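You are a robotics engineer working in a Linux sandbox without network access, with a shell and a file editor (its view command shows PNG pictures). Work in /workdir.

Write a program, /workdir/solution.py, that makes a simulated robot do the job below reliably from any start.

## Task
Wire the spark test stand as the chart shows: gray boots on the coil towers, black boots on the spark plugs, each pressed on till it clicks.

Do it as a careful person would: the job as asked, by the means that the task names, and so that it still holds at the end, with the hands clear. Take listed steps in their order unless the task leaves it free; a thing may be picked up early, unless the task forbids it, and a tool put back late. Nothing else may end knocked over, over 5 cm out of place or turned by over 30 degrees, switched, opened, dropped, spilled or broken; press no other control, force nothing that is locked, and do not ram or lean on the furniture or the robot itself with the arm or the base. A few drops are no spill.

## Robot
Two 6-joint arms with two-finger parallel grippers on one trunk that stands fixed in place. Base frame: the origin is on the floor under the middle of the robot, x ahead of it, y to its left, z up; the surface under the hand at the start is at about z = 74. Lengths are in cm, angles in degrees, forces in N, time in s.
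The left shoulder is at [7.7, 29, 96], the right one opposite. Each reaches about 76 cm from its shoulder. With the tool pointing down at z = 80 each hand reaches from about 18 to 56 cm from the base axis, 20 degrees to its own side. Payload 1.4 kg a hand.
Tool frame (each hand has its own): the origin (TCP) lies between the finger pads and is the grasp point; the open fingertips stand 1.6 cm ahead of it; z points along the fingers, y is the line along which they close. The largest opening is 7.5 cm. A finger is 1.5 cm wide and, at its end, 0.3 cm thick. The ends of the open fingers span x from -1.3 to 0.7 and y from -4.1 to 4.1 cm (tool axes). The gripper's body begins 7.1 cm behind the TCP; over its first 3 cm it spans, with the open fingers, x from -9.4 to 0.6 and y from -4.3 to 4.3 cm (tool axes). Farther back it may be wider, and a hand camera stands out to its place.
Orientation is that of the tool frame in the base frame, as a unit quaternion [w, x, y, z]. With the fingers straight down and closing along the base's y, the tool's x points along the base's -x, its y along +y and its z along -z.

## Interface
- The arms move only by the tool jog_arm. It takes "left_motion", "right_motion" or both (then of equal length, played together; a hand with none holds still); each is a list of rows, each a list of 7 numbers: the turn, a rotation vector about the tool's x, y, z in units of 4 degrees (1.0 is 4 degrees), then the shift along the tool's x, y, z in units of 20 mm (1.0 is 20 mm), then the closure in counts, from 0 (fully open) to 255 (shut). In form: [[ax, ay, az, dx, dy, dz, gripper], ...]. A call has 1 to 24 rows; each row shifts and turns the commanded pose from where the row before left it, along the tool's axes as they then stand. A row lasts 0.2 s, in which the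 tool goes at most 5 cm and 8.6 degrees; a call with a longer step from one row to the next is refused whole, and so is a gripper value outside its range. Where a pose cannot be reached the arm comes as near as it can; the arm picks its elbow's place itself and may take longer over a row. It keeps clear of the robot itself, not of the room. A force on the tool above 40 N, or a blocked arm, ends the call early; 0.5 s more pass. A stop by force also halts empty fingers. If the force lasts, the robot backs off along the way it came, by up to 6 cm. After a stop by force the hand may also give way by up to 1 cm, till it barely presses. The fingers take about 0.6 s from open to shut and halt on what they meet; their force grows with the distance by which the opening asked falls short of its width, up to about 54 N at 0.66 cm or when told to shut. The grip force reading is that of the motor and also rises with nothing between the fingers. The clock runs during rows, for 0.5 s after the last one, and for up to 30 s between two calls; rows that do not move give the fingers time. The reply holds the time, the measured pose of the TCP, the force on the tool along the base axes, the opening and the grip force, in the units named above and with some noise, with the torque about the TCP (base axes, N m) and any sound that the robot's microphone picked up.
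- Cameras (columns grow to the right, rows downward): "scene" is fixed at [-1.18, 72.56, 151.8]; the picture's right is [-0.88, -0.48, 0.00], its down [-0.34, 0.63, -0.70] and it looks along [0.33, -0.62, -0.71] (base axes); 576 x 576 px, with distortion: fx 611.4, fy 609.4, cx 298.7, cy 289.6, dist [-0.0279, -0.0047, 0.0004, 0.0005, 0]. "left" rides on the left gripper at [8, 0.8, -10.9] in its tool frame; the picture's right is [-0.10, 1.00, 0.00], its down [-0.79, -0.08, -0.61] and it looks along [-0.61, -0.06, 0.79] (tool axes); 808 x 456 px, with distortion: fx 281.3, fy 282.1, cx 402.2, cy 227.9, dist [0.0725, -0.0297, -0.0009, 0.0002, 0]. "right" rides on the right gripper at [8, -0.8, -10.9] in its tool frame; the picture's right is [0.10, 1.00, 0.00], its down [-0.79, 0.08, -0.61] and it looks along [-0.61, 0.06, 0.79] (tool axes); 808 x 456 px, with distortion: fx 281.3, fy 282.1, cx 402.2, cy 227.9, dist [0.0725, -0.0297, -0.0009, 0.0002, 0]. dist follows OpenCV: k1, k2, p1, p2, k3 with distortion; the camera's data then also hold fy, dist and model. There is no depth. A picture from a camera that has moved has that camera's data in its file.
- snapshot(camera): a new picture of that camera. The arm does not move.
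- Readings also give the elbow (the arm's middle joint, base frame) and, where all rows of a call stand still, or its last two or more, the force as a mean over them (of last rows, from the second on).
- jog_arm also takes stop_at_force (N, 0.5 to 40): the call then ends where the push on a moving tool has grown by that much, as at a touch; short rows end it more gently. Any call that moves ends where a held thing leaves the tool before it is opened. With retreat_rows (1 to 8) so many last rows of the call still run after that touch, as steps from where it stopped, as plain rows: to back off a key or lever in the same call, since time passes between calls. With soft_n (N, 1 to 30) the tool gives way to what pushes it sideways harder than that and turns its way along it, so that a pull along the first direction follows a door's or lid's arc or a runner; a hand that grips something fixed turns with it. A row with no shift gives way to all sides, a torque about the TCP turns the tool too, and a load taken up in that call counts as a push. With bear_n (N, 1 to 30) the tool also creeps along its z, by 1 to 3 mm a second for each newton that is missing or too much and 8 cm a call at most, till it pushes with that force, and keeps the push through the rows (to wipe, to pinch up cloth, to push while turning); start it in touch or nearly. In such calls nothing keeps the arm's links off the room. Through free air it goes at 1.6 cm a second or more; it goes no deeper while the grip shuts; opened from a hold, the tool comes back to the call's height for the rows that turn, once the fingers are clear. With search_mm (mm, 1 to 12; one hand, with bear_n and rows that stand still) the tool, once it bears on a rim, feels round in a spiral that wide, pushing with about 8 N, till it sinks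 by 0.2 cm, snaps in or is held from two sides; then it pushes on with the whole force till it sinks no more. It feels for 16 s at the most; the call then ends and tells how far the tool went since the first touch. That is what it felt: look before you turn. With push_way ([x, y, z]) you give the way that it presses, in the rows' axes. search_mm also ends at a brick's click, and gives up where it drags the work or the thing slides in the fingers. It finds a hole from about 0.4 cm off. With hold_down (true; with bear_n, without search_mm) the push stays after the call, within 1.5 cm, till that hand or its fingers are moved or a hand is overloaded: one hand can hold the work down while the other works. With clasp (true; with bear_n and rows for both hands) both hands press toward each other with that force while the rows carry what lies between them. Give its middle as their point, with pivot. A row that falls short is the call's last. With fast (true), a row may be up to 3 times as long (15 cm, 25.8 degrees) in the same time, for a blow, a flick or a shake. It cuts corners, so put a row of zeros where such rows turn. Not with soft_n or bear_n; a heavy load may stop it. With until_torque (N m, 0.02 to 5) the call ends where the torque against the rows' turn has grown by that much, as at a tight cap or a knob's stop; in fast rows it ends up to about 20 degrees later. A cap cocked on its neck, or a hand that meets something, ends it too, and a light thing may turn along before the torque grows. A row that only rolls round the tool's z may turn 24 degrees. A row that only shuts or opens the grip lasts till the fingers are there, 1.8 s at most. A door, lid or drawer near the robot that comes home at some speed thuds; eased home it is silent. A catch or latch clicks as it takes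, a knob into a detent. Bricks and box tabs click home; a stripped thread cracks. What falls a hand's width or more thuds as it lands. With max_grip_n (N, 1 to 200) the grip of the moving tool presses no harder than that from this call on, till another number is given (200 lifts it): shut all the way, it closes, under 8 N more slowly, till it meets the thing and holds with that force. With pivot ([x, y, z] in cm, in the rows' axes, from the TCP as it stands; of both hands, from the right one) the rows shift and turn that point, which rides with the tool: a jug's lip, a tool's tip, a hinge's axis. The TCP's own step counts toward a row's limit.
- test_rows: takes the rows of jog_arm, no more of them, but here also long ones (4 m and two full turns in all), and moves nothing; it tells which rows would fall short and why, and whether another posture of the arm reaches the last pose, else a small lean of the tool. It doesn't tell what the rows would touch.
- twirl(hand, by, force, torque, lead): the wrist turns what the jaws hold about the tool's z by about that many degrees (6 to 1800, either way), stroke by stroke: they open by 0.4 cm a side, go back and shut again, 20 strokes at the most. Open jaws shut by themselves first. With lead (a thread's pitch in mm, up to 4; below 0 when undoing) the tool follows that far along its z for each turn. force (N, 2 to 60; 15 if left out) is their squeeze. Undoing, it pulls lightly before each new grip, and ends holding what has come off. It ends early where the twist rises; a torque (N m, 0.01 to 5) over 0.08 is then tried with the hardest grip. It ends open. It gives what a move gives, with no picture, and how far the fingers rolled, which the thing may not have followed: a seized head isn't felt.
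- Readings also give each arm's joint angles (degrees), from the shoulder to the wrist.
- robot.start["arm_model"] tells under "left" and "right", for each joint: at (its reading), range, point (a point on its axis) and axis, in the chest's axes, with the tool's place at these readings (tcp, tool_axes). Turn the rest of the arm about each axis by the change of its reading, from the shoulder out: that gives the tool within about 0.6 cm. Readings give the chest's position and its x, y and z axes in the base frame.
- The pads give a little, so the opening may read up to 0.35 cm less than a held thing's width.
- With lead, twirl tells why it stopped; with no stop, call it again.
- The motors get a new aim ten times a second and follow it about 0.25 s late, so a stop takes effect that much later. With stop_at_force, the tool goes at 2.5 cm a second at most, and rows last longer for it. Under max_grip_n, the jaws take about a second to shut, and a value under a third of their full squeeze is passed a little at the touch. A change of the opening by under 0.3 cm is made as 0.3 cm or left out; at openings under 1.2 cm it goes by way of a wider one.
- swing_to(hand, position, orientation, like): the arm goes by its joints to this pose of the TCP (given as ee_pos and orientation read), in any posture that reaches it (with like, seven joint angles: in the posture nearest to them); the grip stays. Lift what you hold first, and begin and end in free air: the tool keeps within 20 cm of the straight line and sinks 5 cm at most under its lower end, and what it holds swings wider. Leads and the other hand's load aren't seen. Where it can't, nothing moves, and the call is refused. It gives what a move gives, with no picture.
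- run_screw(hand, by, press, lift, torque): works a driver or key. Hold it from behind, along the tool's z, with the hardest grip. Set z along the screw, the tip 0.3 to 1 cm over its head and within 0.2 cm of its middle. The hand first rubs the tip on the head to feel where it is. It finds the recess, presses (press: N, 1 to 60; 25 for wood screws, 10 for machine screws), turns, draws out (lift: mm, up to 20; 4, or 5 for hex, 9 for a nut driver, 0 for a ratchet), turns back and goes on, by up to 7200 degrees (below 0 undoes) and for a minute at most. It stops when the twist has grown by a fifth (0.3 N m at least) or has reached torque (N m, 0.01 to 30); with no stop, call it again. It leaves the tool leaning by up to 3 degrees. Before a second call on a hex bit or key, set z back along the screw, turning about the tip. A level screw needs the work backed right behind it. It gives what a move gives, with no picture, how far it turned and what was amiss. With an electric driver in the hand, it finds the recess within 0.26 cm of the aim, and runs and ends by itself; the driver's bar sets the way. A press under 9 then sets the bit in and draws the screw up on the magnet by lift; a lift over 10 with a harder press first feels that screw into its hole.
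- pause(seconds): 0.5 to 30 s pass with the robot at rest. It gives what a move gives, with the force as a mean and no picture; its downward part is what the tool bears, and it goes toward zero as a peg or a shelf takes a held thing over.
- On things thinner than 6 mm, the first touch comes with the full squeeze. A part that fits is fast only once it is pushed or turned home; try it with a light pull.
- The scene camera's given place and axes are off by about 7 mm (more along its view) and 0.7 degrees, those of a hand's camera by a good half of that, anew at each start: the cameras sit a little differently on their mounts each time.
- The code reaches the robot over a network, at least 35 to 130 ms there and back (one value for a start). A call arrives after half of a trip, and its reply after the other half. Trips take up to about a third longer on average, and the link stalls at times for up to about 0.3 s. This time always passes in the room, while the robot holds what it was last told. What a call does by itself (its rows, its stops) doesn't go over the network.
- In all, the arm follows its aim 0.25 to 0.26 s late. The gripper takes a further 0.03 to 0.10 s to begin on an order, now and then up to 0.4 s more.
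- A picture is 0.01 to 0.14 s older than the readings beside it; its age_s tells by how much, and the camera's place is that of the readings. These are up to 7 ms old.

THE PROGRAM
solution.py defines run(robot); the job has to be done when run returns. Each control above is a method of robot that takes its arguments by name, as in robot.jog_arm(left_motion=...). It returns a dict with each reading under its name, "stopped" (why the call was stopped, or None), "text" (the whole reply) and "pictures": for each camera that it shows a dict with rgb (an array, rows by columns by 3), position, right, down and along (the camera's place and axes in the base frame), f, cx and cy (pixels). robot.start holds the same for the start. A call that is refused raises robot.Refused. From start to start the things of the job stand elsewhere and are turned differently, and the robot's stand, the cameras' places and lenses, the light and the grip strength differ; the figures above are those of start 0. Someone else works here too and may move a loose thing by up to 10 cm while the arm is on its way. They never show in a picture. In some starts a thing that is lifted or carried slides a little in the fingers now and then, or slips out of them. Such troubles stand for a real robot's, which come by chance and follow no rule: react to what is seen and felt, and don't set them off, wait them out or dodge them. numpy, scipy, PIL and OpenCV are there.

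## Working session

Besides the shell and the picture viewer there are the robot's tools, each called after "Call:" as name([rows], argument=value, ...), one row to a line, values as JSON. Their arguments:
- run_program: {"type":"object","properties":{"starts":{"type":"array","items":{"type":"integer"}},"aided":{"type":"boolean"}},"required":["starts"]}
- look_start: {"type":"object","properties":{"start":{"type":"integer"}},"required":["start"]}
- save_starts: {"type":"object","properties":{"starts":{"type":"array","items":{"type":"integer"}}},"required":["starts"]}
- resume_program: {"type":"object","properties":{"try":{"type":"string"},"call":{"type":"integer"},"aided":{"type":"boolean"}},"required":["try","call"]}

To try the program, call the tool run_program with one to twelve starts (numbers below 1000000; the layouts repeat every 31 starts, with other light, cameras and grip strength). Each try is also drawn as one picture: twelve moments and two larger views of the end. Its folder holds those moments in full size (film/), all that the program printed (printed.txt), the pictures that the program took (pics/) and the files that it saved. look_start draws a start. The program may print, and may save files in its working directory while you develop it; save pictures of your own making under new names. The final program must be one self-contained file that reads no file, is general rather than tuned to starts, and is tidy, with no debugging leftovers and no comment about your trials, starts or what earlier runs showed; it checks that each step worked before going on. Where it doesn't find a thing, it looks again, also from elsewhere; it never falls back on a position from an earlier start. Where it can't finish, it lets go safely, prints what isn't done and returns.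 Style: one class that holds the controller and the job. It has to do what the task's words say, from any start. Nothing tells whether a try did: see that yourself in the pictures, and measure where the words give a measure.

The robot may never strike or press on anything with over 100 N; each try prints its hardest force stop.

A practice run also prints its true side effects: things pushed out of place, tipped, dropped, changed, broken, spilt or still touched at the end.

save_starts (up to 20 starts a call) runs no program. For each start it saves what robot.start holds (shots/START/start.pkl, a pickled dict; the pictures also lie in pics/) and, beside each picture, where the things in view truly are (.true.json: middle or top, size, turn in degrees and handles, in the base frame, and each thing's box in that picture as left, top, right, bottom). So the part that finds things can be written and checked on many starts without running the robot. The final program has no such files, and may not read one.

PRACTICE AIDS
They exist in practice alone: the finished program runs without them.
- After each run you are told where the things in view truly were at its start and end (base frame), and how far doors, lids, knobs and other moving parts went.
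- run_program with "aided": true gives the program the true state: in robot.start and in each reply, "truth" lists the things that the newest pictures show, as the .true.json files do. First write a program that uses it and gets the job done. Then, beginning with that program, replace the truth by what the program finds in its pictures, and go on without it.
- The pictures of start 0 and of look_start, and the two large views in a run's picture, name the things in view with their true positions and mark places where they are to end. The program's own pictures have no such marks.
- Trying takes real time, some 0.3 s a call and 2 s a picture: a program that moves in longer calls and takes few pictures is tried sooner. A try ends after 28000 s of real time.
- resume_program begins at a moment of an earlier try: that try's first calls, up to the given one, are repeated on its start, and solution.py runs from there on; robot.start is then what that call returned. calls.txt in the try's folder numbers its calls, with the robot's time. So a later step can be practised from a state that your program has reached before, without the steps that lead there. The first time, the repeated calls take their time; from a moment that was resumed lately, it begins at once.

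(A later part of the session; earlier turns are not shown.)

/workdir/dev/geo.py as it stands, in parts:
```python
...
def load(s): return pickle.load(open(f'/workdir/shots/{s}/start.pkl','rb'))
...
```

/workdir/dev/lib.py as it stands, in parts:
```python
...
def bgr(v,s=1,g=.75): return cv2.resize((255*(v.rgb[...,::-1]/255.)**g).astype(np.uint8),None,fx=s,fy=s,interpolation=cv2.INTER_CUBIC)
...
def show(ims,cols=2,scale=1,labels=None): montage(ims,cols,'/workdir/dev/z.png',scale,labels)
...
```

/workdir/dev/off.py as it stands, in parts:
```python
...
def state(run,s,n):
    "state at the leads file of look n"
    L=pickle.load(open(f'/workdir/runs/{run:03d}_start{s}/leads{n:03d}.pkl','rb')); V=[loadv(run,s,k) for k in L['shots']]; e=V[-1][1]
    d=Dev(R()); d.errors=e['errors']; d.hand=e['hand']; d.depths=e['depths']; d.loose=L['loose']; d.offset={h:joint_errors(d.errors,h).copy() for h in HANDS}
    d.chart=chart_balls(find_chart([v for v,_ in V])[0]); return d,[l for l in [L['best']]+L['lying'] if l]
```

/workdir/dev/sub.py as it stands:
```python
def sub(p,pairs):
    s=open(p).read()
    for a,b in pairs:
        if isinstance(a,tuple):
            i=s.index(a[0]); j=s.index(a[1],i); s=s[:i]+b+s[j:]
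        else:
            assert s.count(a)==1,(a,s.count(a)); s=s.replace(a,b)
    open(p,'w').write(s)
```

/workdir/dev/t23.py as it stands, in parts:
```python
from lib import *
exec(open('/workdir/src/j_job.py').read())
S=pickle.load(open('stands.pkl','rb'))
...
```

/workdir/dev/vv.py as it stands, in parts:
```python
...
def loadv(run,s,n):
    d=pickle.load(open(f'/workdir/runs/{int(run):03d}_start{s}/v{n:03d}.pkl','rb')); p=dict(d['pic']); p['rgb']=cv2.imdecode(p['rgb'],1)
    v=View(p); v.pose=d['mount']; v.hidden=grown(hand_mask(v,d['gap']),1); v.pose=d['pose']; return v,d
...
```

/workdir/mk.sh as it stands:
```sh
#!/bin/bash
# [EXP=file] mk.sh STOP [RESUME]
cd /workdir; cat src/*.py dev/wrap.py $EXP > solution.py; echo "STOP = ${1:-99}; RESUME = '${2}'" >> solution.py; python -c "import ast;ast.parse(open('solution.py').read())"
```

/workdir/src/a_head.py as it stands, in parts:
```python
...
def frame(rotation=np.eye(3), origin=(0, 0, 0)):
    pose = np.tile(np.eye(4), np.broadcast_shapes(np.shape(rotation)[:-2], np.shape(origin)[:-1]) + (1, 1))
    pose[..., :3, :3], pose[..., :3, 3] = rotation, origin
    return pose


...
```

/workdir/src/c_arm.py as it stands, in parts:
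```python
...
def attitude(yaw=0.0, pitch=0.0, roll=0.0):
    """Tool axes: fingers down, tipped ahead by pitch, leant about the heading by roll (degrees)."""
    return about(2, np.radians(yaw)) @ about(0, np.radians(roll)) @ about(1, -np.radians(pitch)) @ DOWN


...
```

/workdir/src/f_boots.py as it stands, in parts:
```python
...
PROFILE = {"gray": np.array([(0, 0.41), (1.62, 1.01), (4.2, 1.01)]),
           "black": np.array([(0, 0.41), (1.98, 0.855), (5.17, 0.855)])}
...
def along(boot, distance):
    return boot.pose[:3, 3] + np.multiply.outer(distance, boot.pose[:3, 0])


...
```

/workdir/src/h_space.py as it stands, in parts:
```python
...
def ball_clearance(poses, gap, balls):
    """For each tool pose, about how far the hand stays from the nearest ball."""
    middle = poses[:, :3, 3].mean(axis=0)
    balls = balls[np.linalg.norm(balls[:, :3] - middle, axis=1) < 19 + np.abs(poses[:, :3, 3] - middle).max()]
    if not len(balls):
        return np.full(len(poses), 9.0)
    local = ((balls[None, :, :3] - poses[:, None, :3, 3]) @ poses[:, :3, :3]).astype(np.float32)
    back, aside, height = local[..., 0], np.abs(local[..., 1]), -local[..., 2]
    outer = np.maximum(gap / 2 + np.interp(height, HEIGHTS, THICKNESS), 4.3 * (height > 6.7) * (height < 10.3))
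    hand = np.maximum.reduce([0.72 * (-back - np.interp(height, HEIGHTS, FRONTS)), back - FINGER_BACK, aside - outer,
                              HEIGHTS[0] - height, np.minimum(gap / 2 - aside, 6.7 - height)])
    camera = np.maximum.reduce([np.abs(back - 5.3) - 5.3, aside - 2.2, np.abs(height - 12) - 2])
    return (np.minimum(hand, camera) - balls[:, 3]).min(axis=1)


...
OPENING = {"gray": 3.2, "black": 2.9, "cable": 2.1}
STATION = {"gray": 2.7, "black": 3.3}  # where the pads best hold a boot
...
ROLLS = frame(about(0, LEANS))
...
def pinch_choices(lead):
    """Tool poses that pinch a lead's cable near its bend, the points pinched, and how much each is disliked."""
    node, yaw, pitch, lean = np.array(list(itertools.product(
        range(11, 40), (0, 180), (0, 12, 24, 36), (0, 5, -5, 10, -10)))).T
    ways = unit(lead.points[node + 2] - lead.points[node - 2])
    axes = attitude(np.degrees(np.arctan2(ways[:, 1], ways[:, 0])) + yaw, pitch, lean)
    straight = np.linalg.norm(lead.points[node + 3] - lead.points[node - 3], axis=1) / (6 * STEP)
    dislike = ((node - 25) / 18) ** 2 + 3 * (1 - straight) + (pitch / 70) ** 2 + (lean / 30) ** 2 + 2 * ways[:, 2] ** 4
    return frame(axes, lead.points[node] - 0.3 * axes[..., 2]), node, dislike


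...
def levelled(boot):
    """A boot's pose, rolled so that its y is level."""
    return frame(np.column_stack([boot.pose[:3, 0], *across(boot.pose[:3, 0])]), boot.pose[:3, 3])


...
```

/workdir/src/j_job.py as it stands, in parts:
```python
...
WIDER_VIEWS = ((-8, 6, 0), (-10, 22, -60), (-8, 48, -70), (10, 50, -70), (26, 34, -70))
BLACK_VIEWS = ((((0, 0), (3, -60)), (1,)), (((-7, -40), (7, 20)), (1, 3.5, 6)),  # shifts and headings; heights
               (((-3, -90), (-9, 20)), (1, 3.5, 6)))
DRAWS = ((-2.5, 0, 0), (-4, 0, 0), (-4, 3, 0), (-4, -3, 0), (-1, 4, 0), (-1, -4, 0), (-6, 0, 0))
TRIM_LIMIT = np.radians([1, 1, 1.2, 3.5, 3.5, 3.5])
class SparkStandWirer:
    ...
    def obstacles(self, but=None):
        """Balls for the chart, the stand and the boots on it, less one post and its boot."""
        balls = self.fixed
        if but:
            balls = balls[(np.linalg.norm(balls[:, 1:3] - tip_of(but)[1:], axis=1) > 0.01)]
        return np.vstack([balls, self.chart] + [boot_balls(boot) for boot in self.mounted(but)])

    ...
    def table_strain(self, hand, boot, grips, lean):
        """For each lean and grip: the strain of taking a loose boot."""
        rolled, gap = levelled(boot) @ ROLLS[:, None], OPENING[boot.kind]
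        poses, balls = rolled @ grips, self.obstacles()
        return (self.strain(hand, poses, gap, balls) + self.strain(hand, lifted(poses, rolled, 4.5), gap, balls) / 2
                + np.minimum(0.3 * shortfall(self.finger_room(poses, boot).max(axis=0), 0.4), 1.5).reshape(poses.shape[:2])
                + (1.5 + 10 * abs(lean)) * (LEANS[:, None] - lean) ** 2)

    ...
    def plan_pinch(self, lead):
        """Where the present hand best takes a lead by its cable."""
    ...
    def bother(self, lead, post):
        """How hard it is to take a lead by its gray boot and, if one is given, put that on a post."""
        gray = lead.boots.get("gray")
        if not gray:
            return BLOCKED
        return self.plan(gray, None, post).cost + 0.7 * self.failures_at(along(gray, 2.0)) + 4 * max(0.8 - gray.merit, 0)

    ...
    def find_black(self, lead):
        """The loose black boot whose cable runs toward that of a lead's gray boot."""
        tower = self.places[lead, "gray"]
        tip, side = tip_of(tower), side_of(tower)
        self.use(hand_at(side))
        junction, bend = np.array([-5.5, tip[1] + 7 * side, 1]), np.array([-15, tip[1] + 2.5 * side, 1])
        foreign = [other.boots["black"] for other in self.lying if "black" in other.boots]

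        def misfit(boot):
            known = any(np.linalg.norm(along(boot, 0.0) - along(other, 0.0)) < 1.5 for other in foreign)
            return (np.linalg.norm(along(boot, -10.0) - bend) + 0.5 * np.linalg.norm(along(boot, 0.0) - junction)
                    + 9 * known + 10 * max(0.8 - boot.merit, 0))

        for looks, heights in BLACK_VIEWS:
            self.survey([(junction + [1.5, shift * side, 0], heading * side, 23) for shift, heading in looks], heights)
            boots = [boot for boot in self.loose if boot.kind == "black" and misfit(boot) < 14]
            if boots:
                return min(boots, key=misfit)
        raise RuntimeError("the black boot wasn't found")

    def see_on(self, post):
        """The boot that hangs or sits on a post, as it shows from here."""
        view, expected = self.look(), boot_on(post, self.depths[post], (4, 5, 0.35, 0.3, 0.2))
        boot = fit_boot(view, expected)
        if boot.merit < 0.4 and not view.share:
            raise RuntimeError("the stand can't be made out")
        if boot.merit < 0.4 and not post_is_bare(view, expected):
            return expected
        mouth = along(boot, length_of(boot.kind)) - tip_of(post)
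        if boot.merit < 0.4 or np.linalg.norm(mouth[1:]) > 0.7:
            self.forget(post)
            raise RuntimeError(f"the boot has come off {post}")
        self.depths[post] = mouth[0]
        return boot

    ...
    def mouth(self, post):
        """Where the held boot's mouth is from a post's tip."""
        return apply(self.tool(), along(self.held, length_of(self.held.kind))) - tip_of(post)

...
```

```bash
cd /workdir; python - <<'E'
import sys; sys.path.insert(0,'dev')
from sub import sub
sub('src/j_job.py',[
("if boot.merit < 0.4 or np.linalg.norm(mouth[1:]) > 0.7:","if boot.merit < 0.4 or np.hypot(mouth[1], mouth[2] / 2) > 0.7:"),
("""        rolled, gap = levelled(boot) @ ROLLS[:, None], OPENING[boot.kind]
        poses, balls = rolled @ grips, self.obstacles()
""","""        sunk = max(PROFILE[boot.kind][-1, 1] - along(boot, STATION[boot.kind])[2], 0)
        rolled, gap = frame(origin=sunk * Z) @ levelled(boot) @ ROLLS[:, None], OPENING[boot.kind]
        poses, balls = rolled @ grips, self.obstacles()
"""),
("""BLACK_VIEWS = ((((0, 0), (3, -60)), (1,)), (((-7, -40), (7, 20)), (1, 3.5, 6)),  # shifts and headings; heights
               (((-3, -90), (-9, 20)), (1, 3.5, 6)))
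""","""BLACK_VIEWS = ((((0, 0), (3, -60)), (1,), 0.45),  # shifts and headings, heights to search at, least merit
               (((-7, -40), (7, 20)), (1, 3.5, 6), 0.45), (((-3, -90), (-9, 20)), (1, 3.5, 6), 0.1))
"""),
("for looks, heights in BLACK_VIEWS:","for looks, heights, least in BLACK_VIEWS:"),
("""if boot.kind == "black" and misfit(boot) < 14]""","""if boot.kind == "black" and boot.merit > least and misfit(boot) < 14]"""),
])
sub('src/h_space.py',[
("""    node, yaw, pitch, lean = np.array(list(itertools.product(
        range(11, 40), (0, 180), (0, 12, 24, 36), (0, 5, -5, 10, -10)))).T
""","""    node, yaw, swing, pitch, lean = np.array(list(itertools.product(
        range(9, 42, 2), (0, 180), (0, 22, -22), (0, 12, 24, 36, 48), (0, 5, -5, 10, -10)))).T
"""),
("axes = attitude(np.degrees(np.arctan2(ways[:, 1], ways[:, 0])) + yaw, pitch, lean)","axes = attitude(np.degrees(np.arctan2(ways[:, 1], ways[:, 0])) + yaw + swing, pitch, lean)"),
("""    dislike = ((node - 25) / 18) ** 2 + 3 * (1 - straight) + (pitch / 70) ** 2 + (lean / 30) ** 2 + 2 * ways[:, 2] ** 4
""","""    dislike = (((node - 25) / 18) ** 2 + 3 * (1 - straight) + 2 * ways[:, 2] ** 4
               + (swing / 30) ** 2 + (pitch / 70) ** 2 + (lean / 30) ** 2)
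"""),
])
E
cat dev/off.py; cat dev/lp.py; ls runs/029_start105 | tr '\n' ' ' | cut -c1-1500; grep -n "== op\|#\|!!" runs/029_start46/log.txt | tail -30
```

```text
# offline harness: ideal arm
import pickle,sys,os,time
os.makedirs('/tmp/mock',exist_ok=True); os.chdir('/tmp/mock'); open('log.txt','w')
exec(open('/workdir/solution.py').read())
def W(*a): print(*a)
class R:
    class Refused(Exception): pass
    def __init__(s):
        s.start=pickle.load(open('/workdir/shots/0/start.pkl','rb')); s.r=dict(s.start); s.n=0; s.truth=None
    def jog_arm(s,**k):
        for h in HANDS:
            if h+'_motion' in k:
                T=frame(Rotation.from_quat(np.roll(s.r[h+'_orientation'],-1)).as_matrix(),s.r[h+'_ee_pos'])
                for row in k[h+'_motion']:
                    assert np.linalg.norm(row[:3])*4<8.6 and np.linalg.norm(row[3:6])*2<5,row
                    T=T@nudge(np.array(row[:6])*np.repeat([np.radians(4),2],3))
                s.r=dict(s.r); s.r[h+'_orientation']=np.roll(Rotation.from_matrix(T[:3,:3]).as_quat(),1); s.r[h+'_ee_pos']=T[:3,3]; s.r[h+'_finger_gap']=max(7.5*(1-row[6]/255),1.8); s.r['stopped']=None; s.r['text']='t:'
        return s.r
def loadv(run,s,n):
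    d=pickle.load(open(f'/workdir/runs/{int(run):03d}_start{s}/v{n:03d}.pkl','rb')); p=dict(d['pic']); p['rgb']=cv2.imdecode(p['rgb'],1)
    v=view_of(p); v.rgb=p['rgb']; v.pose=d['mount']; v.hidden=grown(hand_mask(v,d['gap']),1); v.pose=d['pose']; return v,d
def state(run,s,n):
    "state at the leads file of look n"
    L=pickle.load(open(f'/workdir/runs/{run:03d}_start{s}/leads{n:03d}.pkl','rb')); V=[loadv(run,s,k) for k in L['shots']]; e=V[-1][1]
    d=Dev(R()); d.errors=e['errors']; d.hand=e['hand']; d.depths=e['depths']; d.loose=L['loose']; d.offset={h:joint_errors(d.errors,h).copy() for h in HANDS}
    d.chart=chart_balls(find_chart([v for v,_ in V])[0]); return d,[l for l in [L['best']]+L['lying'] if l]
import sys,pickle; sys.path.insert(0,'/workdir/dev')
from vv import *
def leadpic(run,s,n,ks,sc=1.5,crop=(150,660,0,330)):
    L=pickle.load(open(f'/workdir/runs/{run:03d}_start{s}/leads{n:03d}.pkl','rb')); ims=[]
    for k in ks:
        v,d=loadv(run,s,L['shots'][k]); im=bgr(v,sc,.7)
        for l,c in zip([L['best']]+L['lying'],[(0,255,0),(255,255,0),(255,0,255),(0,255,255),(255,0,0)]):
            dots(im,project(v,l.points),sc,c,1)
        ims.append(im[int(crop[2]*sc):int(crop[3]*sc),int(crop[0]*sc):int(crop[1]*sc)])
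    return ims
if __name__=='__main__':
    ims=[]
    for a in sys.argv[1:]:
        run,s,n,ks=a.split(':'); ims+=leadpic(int(run),int(s),int(n),[int(k) for k in ks])
    show(ims,2,1,['']*len(ims))
calls.txt ck00.pkl ck02.pkl ck04.pkl ck06.pkl ck08.pkl ck09.pkl ck10.pkl ck11.pkl ck12.pkl ck13.pkl ck15.pkl ck17.pkl ck23.pkl ck24.pkl film film.png leads008.pkl leads027.pkl leads045.pkl leads063.pkl leads081.pkl leads086.pkl leads119.pkl leads137.pkl leads155.pkl leads160.pkl leads172.pkl leads177.pkl leads184.pkl leads189.pkl leads201.pkl leads206.pkl leads213.pkl leads218.pkl leads225.pkl leads247.pkl leads252.pkl leads259.pkl log.txt pics printed.txt solution.py v001.pkl v002.pkl v003.pkl v004.pkl v005.pkl v006.pkl v007.pkl v008.pkl v009.pkl v010.pkl v011.pkl v012.pkl v013.pkl v014.pkl v015.pkl v016.pkl v017.pkl v018.pkl v019.pkl v020.pkl v021.pkl v022.pkl v023.pkl v024.pkl v025.pkl v026.pkl v027.pkl v028.pkl v029.pkl v030.pkl v031.pkl v032.pkl v033.pkl v034.pkl v035.pkl v036.pkl v037.pkl v038.pkl v039.pkl v040.pkl v041.pkl v042.pkl v043.pkl v044.pkl v045.pkl v046.pkl v047.pkl v048.pkl v049.pkl v050.pkl v051.pkl v052.pkl v053.pkl v054.pkl v055.pkl v056.pkl v057.pkl v058.pkl v059.pkl v060.pkl v061.pkl v062.pkl v063.pkl v064.pkl v065.pkl v066.pkl v067.pkl v068.pkl v069.pkl v070.pkl v071.pkl v072.pkl v073.pkl v074.pkl v075.pkl v076.pkl v077.pkl v078.pkl v079.pkl v080.pkl v081.pkl v082.pkl v083.pkl v084.pkl v085.pkl v086.pkl v087.pkl v088.pkl v089.pkl v090.pkl v091.pkl v092.pkl v093.pkl v094.pkl v095.pkl v096.pkl v097.pkl v098.pkl v099.pkl v100.pkl v101.pkl v102.pkl v103.pkl v104.pkl v105.pkl v106.pkl v107.pkl v108.pkl v109.pkl v110.pkl v111.pkl v112.pkl v113.pkl v114.pkl v
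1083:    # PINCHPLAN cost 0.68 [19.92 30.64  1.66] y-121 l0 p-0
1085:    # PINCH look 190
1105:    # LEAD look 194 g[18.4  28.29  0.31] yaw-99 up5 m1.04 wing 1 ends 2 others 1
1107:    # PINCHPLAN cost 0.67 [19.58 43.83  1.77] y65 l0 p12
1109:    # PINCH look 195
1129:    # LEAD look 199 g[15.25 35.27  0.79] yaw-97 up3 m1.01 wing 1 ends 2 others 1
1168:      !! call 985 None ['heard: snap']
1174:== op 18 B->2 c990 t1451 real 2733
1180:    # BLACK look 207 b[-3.06 16.84  0.87] yaw16 up-0 m1.04
1218:      !! call 1027 None ['heard: snap']
1224:== op 19 A->A c1032 t1505 real 2838
1235:    # LEAD look 217 g[26.28 22.01  0.55] yaw-120 up4 m1.04 wing 1 ends 2 others 0
1237:    # PINCHPLAN cost 50.84 [32.05 32.78  2.  ] y52 l-10 p36
1240:    # NOTE c1040 look 217 the hand can't get at the boot
1243:== op 20 A->A c1043 t1527 real 2866
1254:    # LEAD look 221 g[26.41 21.96  0.45] yaw-119 up4 m1.04 wing 1 ends 2 others 0
1256:    # PINCHPLAN cost 37.21 [32.79 34.2   2.  ] y43 l-10 p36
1259:    # NOTE c1051 look 221 the hand can't get at the boot
1262:== op 21 A->A c1053 t1546 real 2891
1273:    # LEAD look 225 g[26.34 22.03  0.5 ] yaw-120 up4 m1.04 wing 1 ends 2 others 0
1275:    # PINCHPLAN cost 60.50 [32.83 34.08  2.  ] y48 l-10 p36
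1278:    # NOTE c1061 look 225 the hand can't get at the boot
1281:== op 22 A->A c1063 t1564 real 2916
1292:    # LEAD look 229 g[26.31 22.    0.54] yaw-120 up5 m1.04 wing 1 ends 2 others 0
1294:    # PINCHPLAN cost 59.76 [31.94 32.85  2.  ] y54 l-10 p36
1297:    # NOTE c1071 look 229 the hand can't get at the boot
1300:== op 23 A->A c1073 t1583 real 2944
1311:    # LEAD look 233 g[26.3  21.99  0.54] yaw-120 up5 m1.04 wing 1 ends 2 others 0
1313:    # PINCHPLAN cost 57.29 [32.76 34.19  2.  ] y49 l-10 p36
1316:    # NOTE c1081 look 233 the hand can't get at the boot
```

```bash
cd /workdir; grep -n "== op\|#\|!!" runs/029_start105/log.txt | tail -32; ls shots | tr '\n' ' '; cat shots/12/pics/*scene*.true.json | python -c "
import json,sys
d=json.load(sys.stdin)
for t in (d['things'] if isinstance(d,dict) else d):
    if 'boot' not in t['name'] and 'tower' not in t['name'] and 'plug' not in t['name']: print(t)
"
```

```text
1156:    # LEAD look 213 g[-2.44 29.78  0.86] yaw-119 up-3 m0.67 wing 1 ends 1 others 0
1158:    # PINCHPLAN cost 0.78 [ 6.28 41.55  1.66] y21 l0 p-0
1160:    # PINCH look 214
1179:    # LEAD look 218 g[ 0.72 44.14  1.18] yaw-161 up-0 m1.04 wing -1 ends 1 others 0
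1180:    # PINCHPLAN cost 0.66 [14.3  45.97  1.77] y-23 l0 p12
1193:    # LAY (1, 1.3)
1209:    # LEAD look 225 g[40.96 44.45  0.87] yaw-3 up-4 m0.75 wing -1 ends 2 others 0
1211:    # PINCHPLAN cost 0.65 [22.29 47.95  1.93] y-10 l5 p24
1213:    # PINCH look 226
1214:      !! call 985 stopped in row 17 (left hand): the force on the tool passed its limit at 40 N (the readings are from after the stop); the commanded pose is now the measured one ['stopped in row 17 (left hand): the force on the tool passed its limit at 40 N (the readings are from after the stop); the commanded pose is now the measured one']
1215:    # NOTE c985 look 225 the arm was stopped on its way
1218:== op 21 A->A c988 t1588 real 2982
1219:      !! swing 990
1250:    # NOTE c1018 look 238 no loose lead was found
1253:== op 22 A->A c1021 t1660 real 3071
1277:    # LEAD look 247 g[24.17 50.83  0.92] yaw-42 up-2 m0.59 wing -1 ends 1 others 2
1278:    # PINCHPLAN cost 1.47 [10.53 49.06  2.45] y50 l-10 p36
1280:    # PINCH look 248
1299:    # LEAD look 252 g[-1.37 39.1   1.52] yaw-119 up-6 m0.98 wing 1 ends 1 others 1
1301:    # PINCHPLAN cost 0.35 [ 5.99 46.65  1.88] y21 l0 p-0
1314:    # LAY (1, 0.0)
1330:    # LEAD look 259 g[-7.11 34.68  1.26] yaw-97 up-7 m1.04 wing 1 ends 1 others 1
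1372:      !! call 1124 None ['heard: snap']
1378:== op 23 C->1 c1129 t1866 real 3459
1420:      !! call 1166 None ['heard: snap']
1426:== op 24 A->3 c1170 t1910 real 3558
1442:    # NOTE c1182 look 276 the black boot wasn't found
1445:== op 25 A->3 c1185 t1997 real 3701
1461:    # BLACK look 282 b[ 0.01 17.56  0.88] yaw12 up-0 m0.27
1471:    # DRAW b[ 0.01 17.56  0.88] yaw12 up-0 m0.27 (-1, 4, 0) left 0.46 [-4.66 16.53  1.96] y30 l-8 p-10
1472:    # PINCH look 283
1477:    # NOTE c1206 look 283 the fingers missed the cable
0 1 10 11 12 13 14 15 16 17 18 19 2 20 21 22 23 24 25 26 27 28 29 3 30 4 5 6 7 8 9 {'name': 'red ignition lead', 'centre': [32.8, 26.2, 74.5], 'corners': [[33.9, 17.4, 74.9], [34.4, 32.7, 74.3], [31.4, 32.9, 74.4], [31.4, 19.6, 75.0]], 'top_z': 75.1, 'box': [162, 345, 224, 396]}
{'name': 'red ignition lead', 'centre': [27.6, -29.2, 74.5], 'corners': [[29.9, -21.3, 74.9], [25.4, -21.3, 75.0], [25.5, -35.8, 74.3], [29.4, -35.4, 74.4]], 'top_z': 75.1, 'box': [379, 237, 440, 284]}
{'name': 'red ignition lead', 'centre': [38.4, 38.7, 74.5], 'corners': [[40.1, 45.7, 74.4], [37.6, 45.4, 74.4], [35.7, 30.9, 75.0], [40.1, 30.6, 74.9]], 'top_z': 75.1, 'box': [98, 355, 167, 405]}
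{'name': 'red ignition lead', 'centre': [37.2, -35.2, 74.5], 'corners': [[40.7, -27.7, 74.9], [36.3, -27.0, 75.0], [34.1, -41.4, 74.3], [38.0, -41.6, 74.4]], 'top_z': 75.1, 'box': [373, 196, 437, 234]}
{'name': 'red ignition lead', 'centre': [64.4, 25.4, 74.8], 'corners': [[70.0, 29.9, 75.7], [67.9, 31.1, 75.2], [58.2, 20.3, 75.0], [60.2, 18.6, 74.8]], 'top_z': 75.7, 'box': [95, 241, 160, 268]}
{'name': 'red ignition lead', 'centre': [51.8, -28.7, 74.5], 'corners': [[55.7, -33.8, 74.4], [50.9, -20.4, 74.9], [46.8, -22.1, 75.0], [52.3, -35.6, 74.3]], 'top_z': 75.1, 'box': [323, 157, 373, 209]}
```

```bash
cd /workdir; ./mk.sh 99; cd dev; cat > /tmp/t1.py <<'E'
exec(open('/workdir/dev/off.py').read())
import resource
for n in (217,221,233):
    d,L=state(29,46,n); l=L[0]; d.lying=L[1:]
    t=time.time(); print(n, d.bother(l,'A'), d.bother(l,None), d.plan_pinch(l).cost, time.time()-t)
print(resource.getrusage(resource.RUSAGE_SELF).ru_maxrss/1000)
E
python /tmp/t1.py; cat two.py; cat vv.py; grep -n "== op\|#\|!!" ../runs/029_start105/log.txt | sed -n '/op 17/,/op 20/p'
```

```text
    plan g[26.28 22.01  0.55] yaw-120 up4 m1.04 -> left cost 6.32 grip [ 2.41 -0.37  0.91] y-0 l22 p5 cpu 0.2
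    plan g[26.28 22.01  0.55] yaw-120 up4 m1.04 -> left cost 0.82 grip [ 2.98 -0.25  0.99] y-0 l14 p-10 cpu 0.1
    # PINCHPLAN cost 1.50 [33.61 34.54  1.92] y39 l-10 p48
217 6.32049837943677 0.815949775233286 1.5009394240160854 0.3552556037902832
    plan g[26.41 21.96  0.45] yaw-119 up4 m1.04 -> left cost 6.08 grip [ 2.11 -0.37  0.91] y-0 l22 p5 cpu 0.2
    plan g[26.41 21.96  0.45] yaw-119 up4 m1.04 -> left cost 1.31 grip [ 2.98 -0.25  0.99] y-0 l14 p-10 cpu 0.1
    # PINCHPLAN cost 1.50 [33.34 34.72  1.92] y39 l-10 p48
221 6.084668425994463 1.312904347644583 1.504979448889997 0.34337592124938965
    plan g[26.3  21.99  0.54] yaw-120 up5 m1.04 -> left cost 6.62 grip [ 2.41 -0.37  0.91] y-0 l22 p5 cpu 0.2
    plan g[26.3  21.99  0.54] yaw-120 up5 m1.04 -> left cost 0.75 grip [ 2.98 -0.25  0.99] y-0 l14 p-10 cpu 0.1
    # PINCHPLAN cost 1.51 [34.48 35.78  1.82] y27 l-5 p48
233 6.617357519869752 0.7527319320645836 1.5083711113815734 0.36824798583984375
252.672
# two.py mode cols run:start:n ...
from vv import *
mode=sys.argv[1]; ims=[]; lab=[]
for a in sys.argv[3:]:
    run,s,ns=a.split(':')
    for n in ids(ns):
        v,d=loadv(run,s,n); sc={'z':2.2,'f':1,'m':1.3,'s':.66}[mode]; im=bgr(v,sc,.7)
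        if mode in 'fm':
            try: dots(im,project(v,clear_edges(v,stand_model(),v.hidden|v.red)[0]),sc,(0,255,255),0)
            except Exception: pass
        for b in d['loose']: draw_boot(im,v,b,sc)
        for pose,b0,b in d['fits'][-1:]:
            v.pose=pose; draw_boot(im,v,b,sc,False)
        if d['held'] is not None:
            v.pose=d['mount']; h=d['held']; dots(im,np.vstack([rim_pixels(v,h,0,CABLE),rim_pixels(v,h,*PROFILE[h.kind][-1])]),sc,(0,255,0),1)
        if mode=='z': im=im[int(70*sc):int(270*sc),int(335*sc):int(470*sc)]
        if mode=='m': im=im[0:int(300*sc),int(230*sc):int(575*sc)]
        ims.append(im); lab.append(f'{s}:{n}')
show(ims,int(sys.argv[2]),1,lab)
# vv.py run start n,n,n [z|f] [cols]
from lib import *
def loadv(run,s,n):
    d=pickle.load(open(f'/workdir/runs/{int(run):03d}_start{s}/v{n:03d}.pkl','rb')); p=dict(d['pic']); p['rgb']=cv2.imdecode(p['rgb'],1)
    v=View(p); v.pose=d['mount']; v.hidden=grown(hand_mask(v,d['gap']),1); v.pose=d['pose']; return v,d
def ids(a): return [k for x in a.split(',') for k in (range(int(x.split('-')[0]),int(x.split('-')[-1])+1))]
if __name__=='__main__':
    mode=sys.argv[4] if len(sys.argv)>4 else 'z'; ims=[]; N=ids(sys.argv[3])
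    for n in N:
        v,d=loadv(sys.argv[1],sys.argv[2],n); sc={'z':2.2,'f':1,'m':1.3,'s':.66}[mode]; im=bgr(v,sc,.7)
        if mode in 'fm':
            try: dots(im,project(v,clear_edges(v,stand_model(),v.hidden|v.red)[0]),sc,(0,255,255),0)
            except Exception: pass
        for b in d['loose']: draw_boot(im,v,b,sc)
        for pose,b0,b in d['fits'][-1:]:
            v.pose=pose; draw_boot(im,v,b,sc,False)
        if d['held'] is not None:
            v.pose=d['mount']; h=d['held']; dots(im,np.vstack([rim_pixels(v,h,0,CABLE),rim_pixels(v,h,*PROFILE[h.kind][-1])]),sc,(0,255,0),1)
        if mode=='z': im=im[int(90*sc):int(270*sc),int(335*sc):int(470*sc)]
        if mode=='m': im=im[0:int(300*sc),int(230*sc):int(575*sc)]
        ims.append(im)
    show(ims,int(sys.argv[5]) if len(sys.argv)>5 else {'z':6,'f':2,'m':4,'s':3}[mode],1,N)
910:== op 17 A->A c748 t1064 real 2101
922:    # LEAD look 155 g[21.15 14.79  1.  ] yaw-124 up1 m1.04 wing 1 ends 2 others 1
924:    # PINCHPLAN cost 0.92 [28.79 25.32  1.8 ] y34 l0 p36
926:    # PINCH look 156
933:      !! call 767 None ["left hand out of reach, approached as far as the arm can: row 1 (row 1: the arm can't take that pose from this posture; short by 0.0 cm and 3.0 degrees)"]
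936:      !! swing 776
947:    # LEAD look 160 g[18.93 26.24  1.09] yaw-117 up2 m1.04 wing 1 ends 2 others 0
949:    # PINCHPLAN cost 1.09 [23.19 36.06  1.82] y58 l0 p24
962:    # LAY (1, 0.0)
989:    # LEAD look 172 g[-1.92 30.21  1.15] yaw-116 up3 m1.03 wing 1 ends 2 others 0
991:    # PINCHPLAN cost 0.66 [ 8.62 38.24  1.66] y40 l0 p-0
996:    # NOTE c819 look 173 the boot isn't where it was seen
999:== op 18 A->A c821 t1219 real 2351
1010:    # LEAD look 177 g[ 2.92 32.12  1.04] yaw-170 up0 m1.02 wing 1 ends 2 others 0
1012:    # PINCHPLAN cost 0.63 [17.51 34.51  1.77] y-14 l0 p12
1025:    # LAY (1, 0.0)
1041:    # LEAD look 184 g[-3.98 24.05  0.74] yaw-123 up2 m1.01 wing 1 ends 1 others 0
1043:    # PINCHPLAN cost 0.57 [ 4.06 36.49  1.66] y53 l0 p-0
1048:    # NOTE c856 look 185 the boot isn't where it was seen
1051:== op 19 A->A c858 t1299 real 2480
1062:    # LEAD look 189 g[-2.   28.19  0.89] yaw-124 up-1 m1.00 wing 1 ends 2 others 0
1064:    # PINCHPLAN cost 0.60 [ 9.98 36.18  1.66] y49 l0 p-0
1077:    # LAY (1, 0.0)
1104:    # LEAD look 201 g[-2.84 28.9   1.  ] yaw-119 up-1 m1.03 wing 1 ends 2 others 0
1106:    # PINCHPLAN cost 0.59 [ 4.74 39.98  1.66] y39 l0 p-0
1108:    # PINCH look 202
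1111:    # NOTE c904 look 202 the cable isn't where it was seen
1114:== op 20 A->A c907 t1413 real 2675
```

```bash
cd /workdir/dev; python - <<'E'
from vv import *
ims=[];lab=[]
for n in (153,154,156,158,159,160):
    v,d=loadv(29,105,n); im=bgr(v,1,.7); ims.append(im); lab.append(n)
show(ims,2,1,lab)
E
```

```text
(no output)
```

View /workdir/dev/z.png

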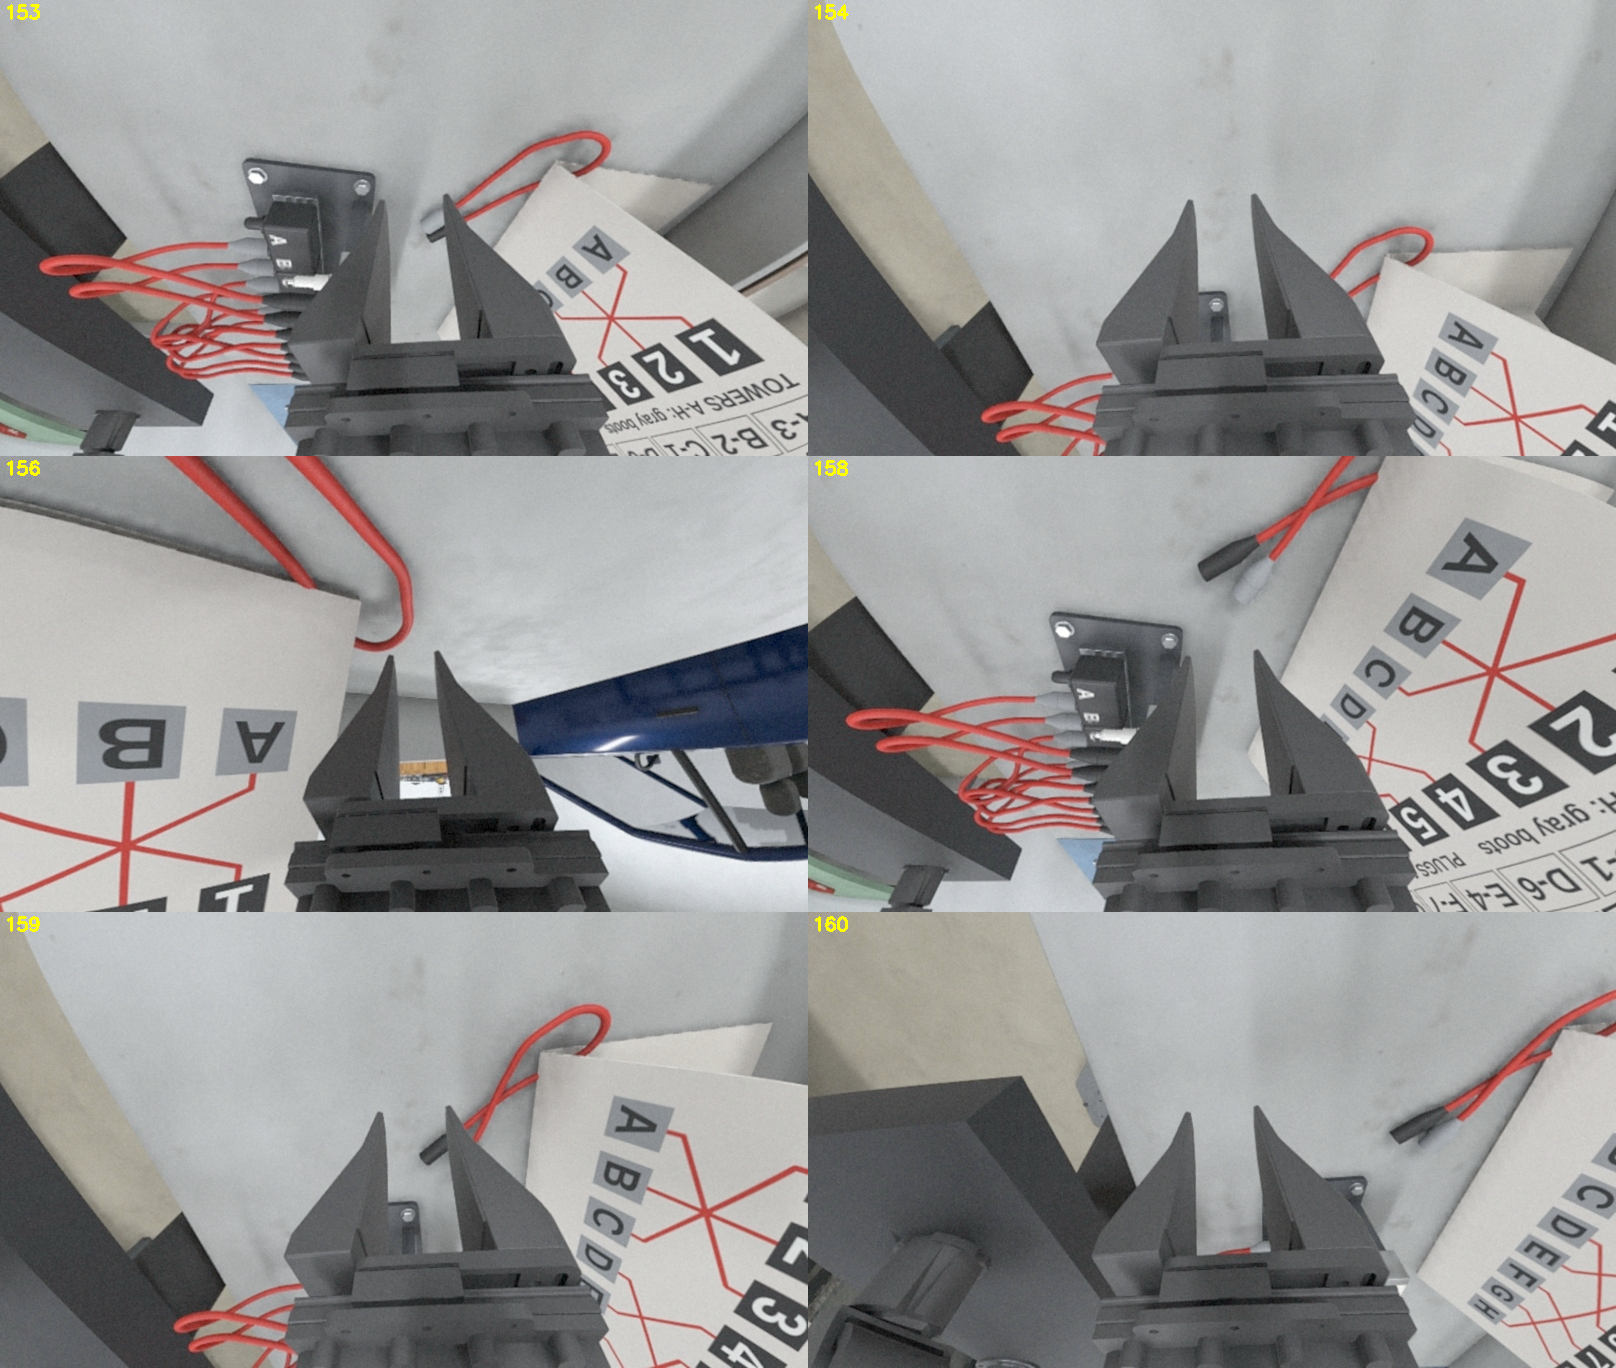

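```bash
cd /workdir; python - <<'E'
import json,glob,numpy as np
names=set()
for s in range(31):
    T=[]
    for f in glob.glob(f'shots/{s}/pics/*.true.json'):
        d=json.load(open(f)); T+= d['things'] if isinstance(d,dict) else d
    names|={t['name'] for t in T}
    tw=[t for t in T if 'tower' in t['name']]
    if s==12: print([t for t in T if 'chart' in t['name'] or 'stand' in t['name']][:3])
    c=np.unique(np.array([t['centre'] for t in tw]),axis=0)
    sx=c[:,0].mean()-1.2; sy=(c[:,1].min()+c[:,1].max())/2
    L={tuple(t['centre']):t for t in T if 'lead' in t['name']}
    out=[]
    for k,t in L.items():
        P=np.array(t['corners'])-[sx,sy,74]
        if P[:,0].max()>22: out.append(np.round(P,0).astype(int).tolist()+[round(t['top_z']-74,1)])
    print(s,round(sx),round(sy),len(L),out)
print(names)
E
```

```text
Traceback (most recent call last):
  File "<stdin>", line 11, in <module>
IndexError: too many indices for array: array is 1-dimensional, but 2 were indexed
```

```bash
cd /workdir; python - <<'E'
import json,glob,numpy as np
names=set()
SX={**{k:36 for k in range(31)},**{k:31 for k in (3,4,16,22,25,28)},**{k:41 for k in (1,2,6,7,9,17)}}
SY=dict(enumerate([12,-6,6,-11,-10,0,-8,-2,-4,12,7,28,2,10,11,-6,10,7,-1,-11,5,11,-6,2,11,-2,-5,-1,1,-3,-5]))
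for s in range(31):
    T=[]
    for f in glob.glob(f'shots/{s}/pics/*.true.json'):
        d=json.load(open(f)); T+= d['things'] if isinstance(d,dict) else d
    names|={t['name'] for t in T}
    if s==12: print([t for t in T if 'chart' in t['name'] or 'stand' in t['name']][:3])
    sx,sy=SX[s],SY[s]
    L={tuple(t['centre']):t for t in T if 'lead' in t['name']}
    out=[]
    for k,t in L.items():
        P=np.array(t['corners'])-[sx,sy,74]
        if P[:,0].max()>22: out.append(np.round(P[:,:2],0).astype(int).tolist()+[round(t['top_z']-74,1)])
    print(s,round(sx),round(sy),len(L),out)
print(names)
E
```

```text
0 36 12 6 []
1 41 -6 6 [[[26, 26], [22, 27], [19, 14], [23, 12], 1.8]]
2 41 6 6 []
3 31 -11 6 [[[27, 35], [24, 35], [19, 21], [24, 20], 1.1], [[22, -34], [22, -20], [18, -20], [18, -35], 1.1]]
4 31 -10 6 []
5 36 0 6 [[[27, 29], [25, 30], [18, 19], [22, 17], 4.5]]
6 41 -8 6 []
7 41 -2 6 [[[23, -19], [18, -18], [16, -33], [20, -33], 1.1]]
8 36 -4 6 [[[22, 16], [19, 31], [17, 30], [18, 16], 1.1]]
9 41 12 6 [[[24, 14], [21, 28], [19, 28], [20, 13], 1.1]]
10 36 7 6 []
11 36 28 6 []
[]
12 36 2 6 [[[34, 28], [32, 29], [22, 18], [24, 17], 1.7]]
13 36 10 6 []
14 36 11 6 [[[24, 16], [16, 29], [14, 28], [20, 14], 2.6]]
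15 36 -6 6 [[[25, 33], [22, 33], [17, 20], [21, 18], 1.1], [[30, -31], [27, -17], [24, -17], [26, -32], 1.1]]
16 31 10 6 []
17 41 7 6 [[[22, -33], [18, -20], [14, -21], [19, -35], 1.1]]
18 36 -1 6 []
19 36 -11 6 [[[27, -30], [21, -17], [17, -19], [24, -32], 1.1]]
20 36 5 6 []
21 36 11 6 []
22 31 -6 6 [[[22, -45], [18, -31], [17, -32], [19, -46], 1.7]]
23 36 2 6 [[[26, 41], [24, 42], [16, 29], [20, 28], 1.2]]
24 36 11 6 []
25 31 -2 6 [[[22, 26], [14, 27], [14, 16], [19, 15], 1.4]]
26 36 -5 6 []
27 36 -1 6 [[[28, 20], [18, 32], [16, 30], [23, 20], 1.1]]
28 31 1 6 []
29 36 -3 6 []
30 36 -5 6 [[[24, 40], [22, 41], [10, 32], [14, 28], 1.4], [[24, -19], [19, -18], [19, -32], [23, -32], 3.2]]
{'black boot', 'gray boot', 'red ignition lead'}
```

```bash
cd /workdir; python - <<'E'
import sys; sys.path.insert(0,'dev')
from sub import sub
sub('src/h_space.py',[
("""    middle = poses[:, :3, 3].mean(axis=0)
    balls =""","""    if len(poses) > 400:
        return np.concatenate([ball_clearance(part, gap, balls) for part in np.array_split(poses, 4)])
    middle = poses[:, :3, 3].mean(axis=0)
    balls ="""),
])
E
./mk.sh 99; python /tmp/t1.py | tail -3; python dev/smoke.py 23 12 8 31 2>&1 | tail -8
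```

```text
    # PINCHPLAN cost 1.51 [34.48 35.78  1.82] y27 l-5 p48
233 6.617357519869752 0.7527319320645836 1.5083711113815734 0.2961883544921875
252.372
    # LAY (1,)
    # PINCHPLAN cost 0.77 [27.58 24.21  1.77] y44 l0 p12
    # PINCH look 1
    # LAY (1, 1.3)
    # NOTE c0 look 0 None
== op 3 inspect look 1
    # INSPECT 
[('A', 'A'), ('A', '3'), ('B', 'B'), ('B', '2'), ('C', 'C'), ('C', '1'), ('D', 'D'), ('D', '6'), ('E', 'E'), ('E', '4'), ('F', 'F'), ('F', '7'), ('G', 'G'), ('G', '8'), ('H', 'H'), ('H', '5')]
```

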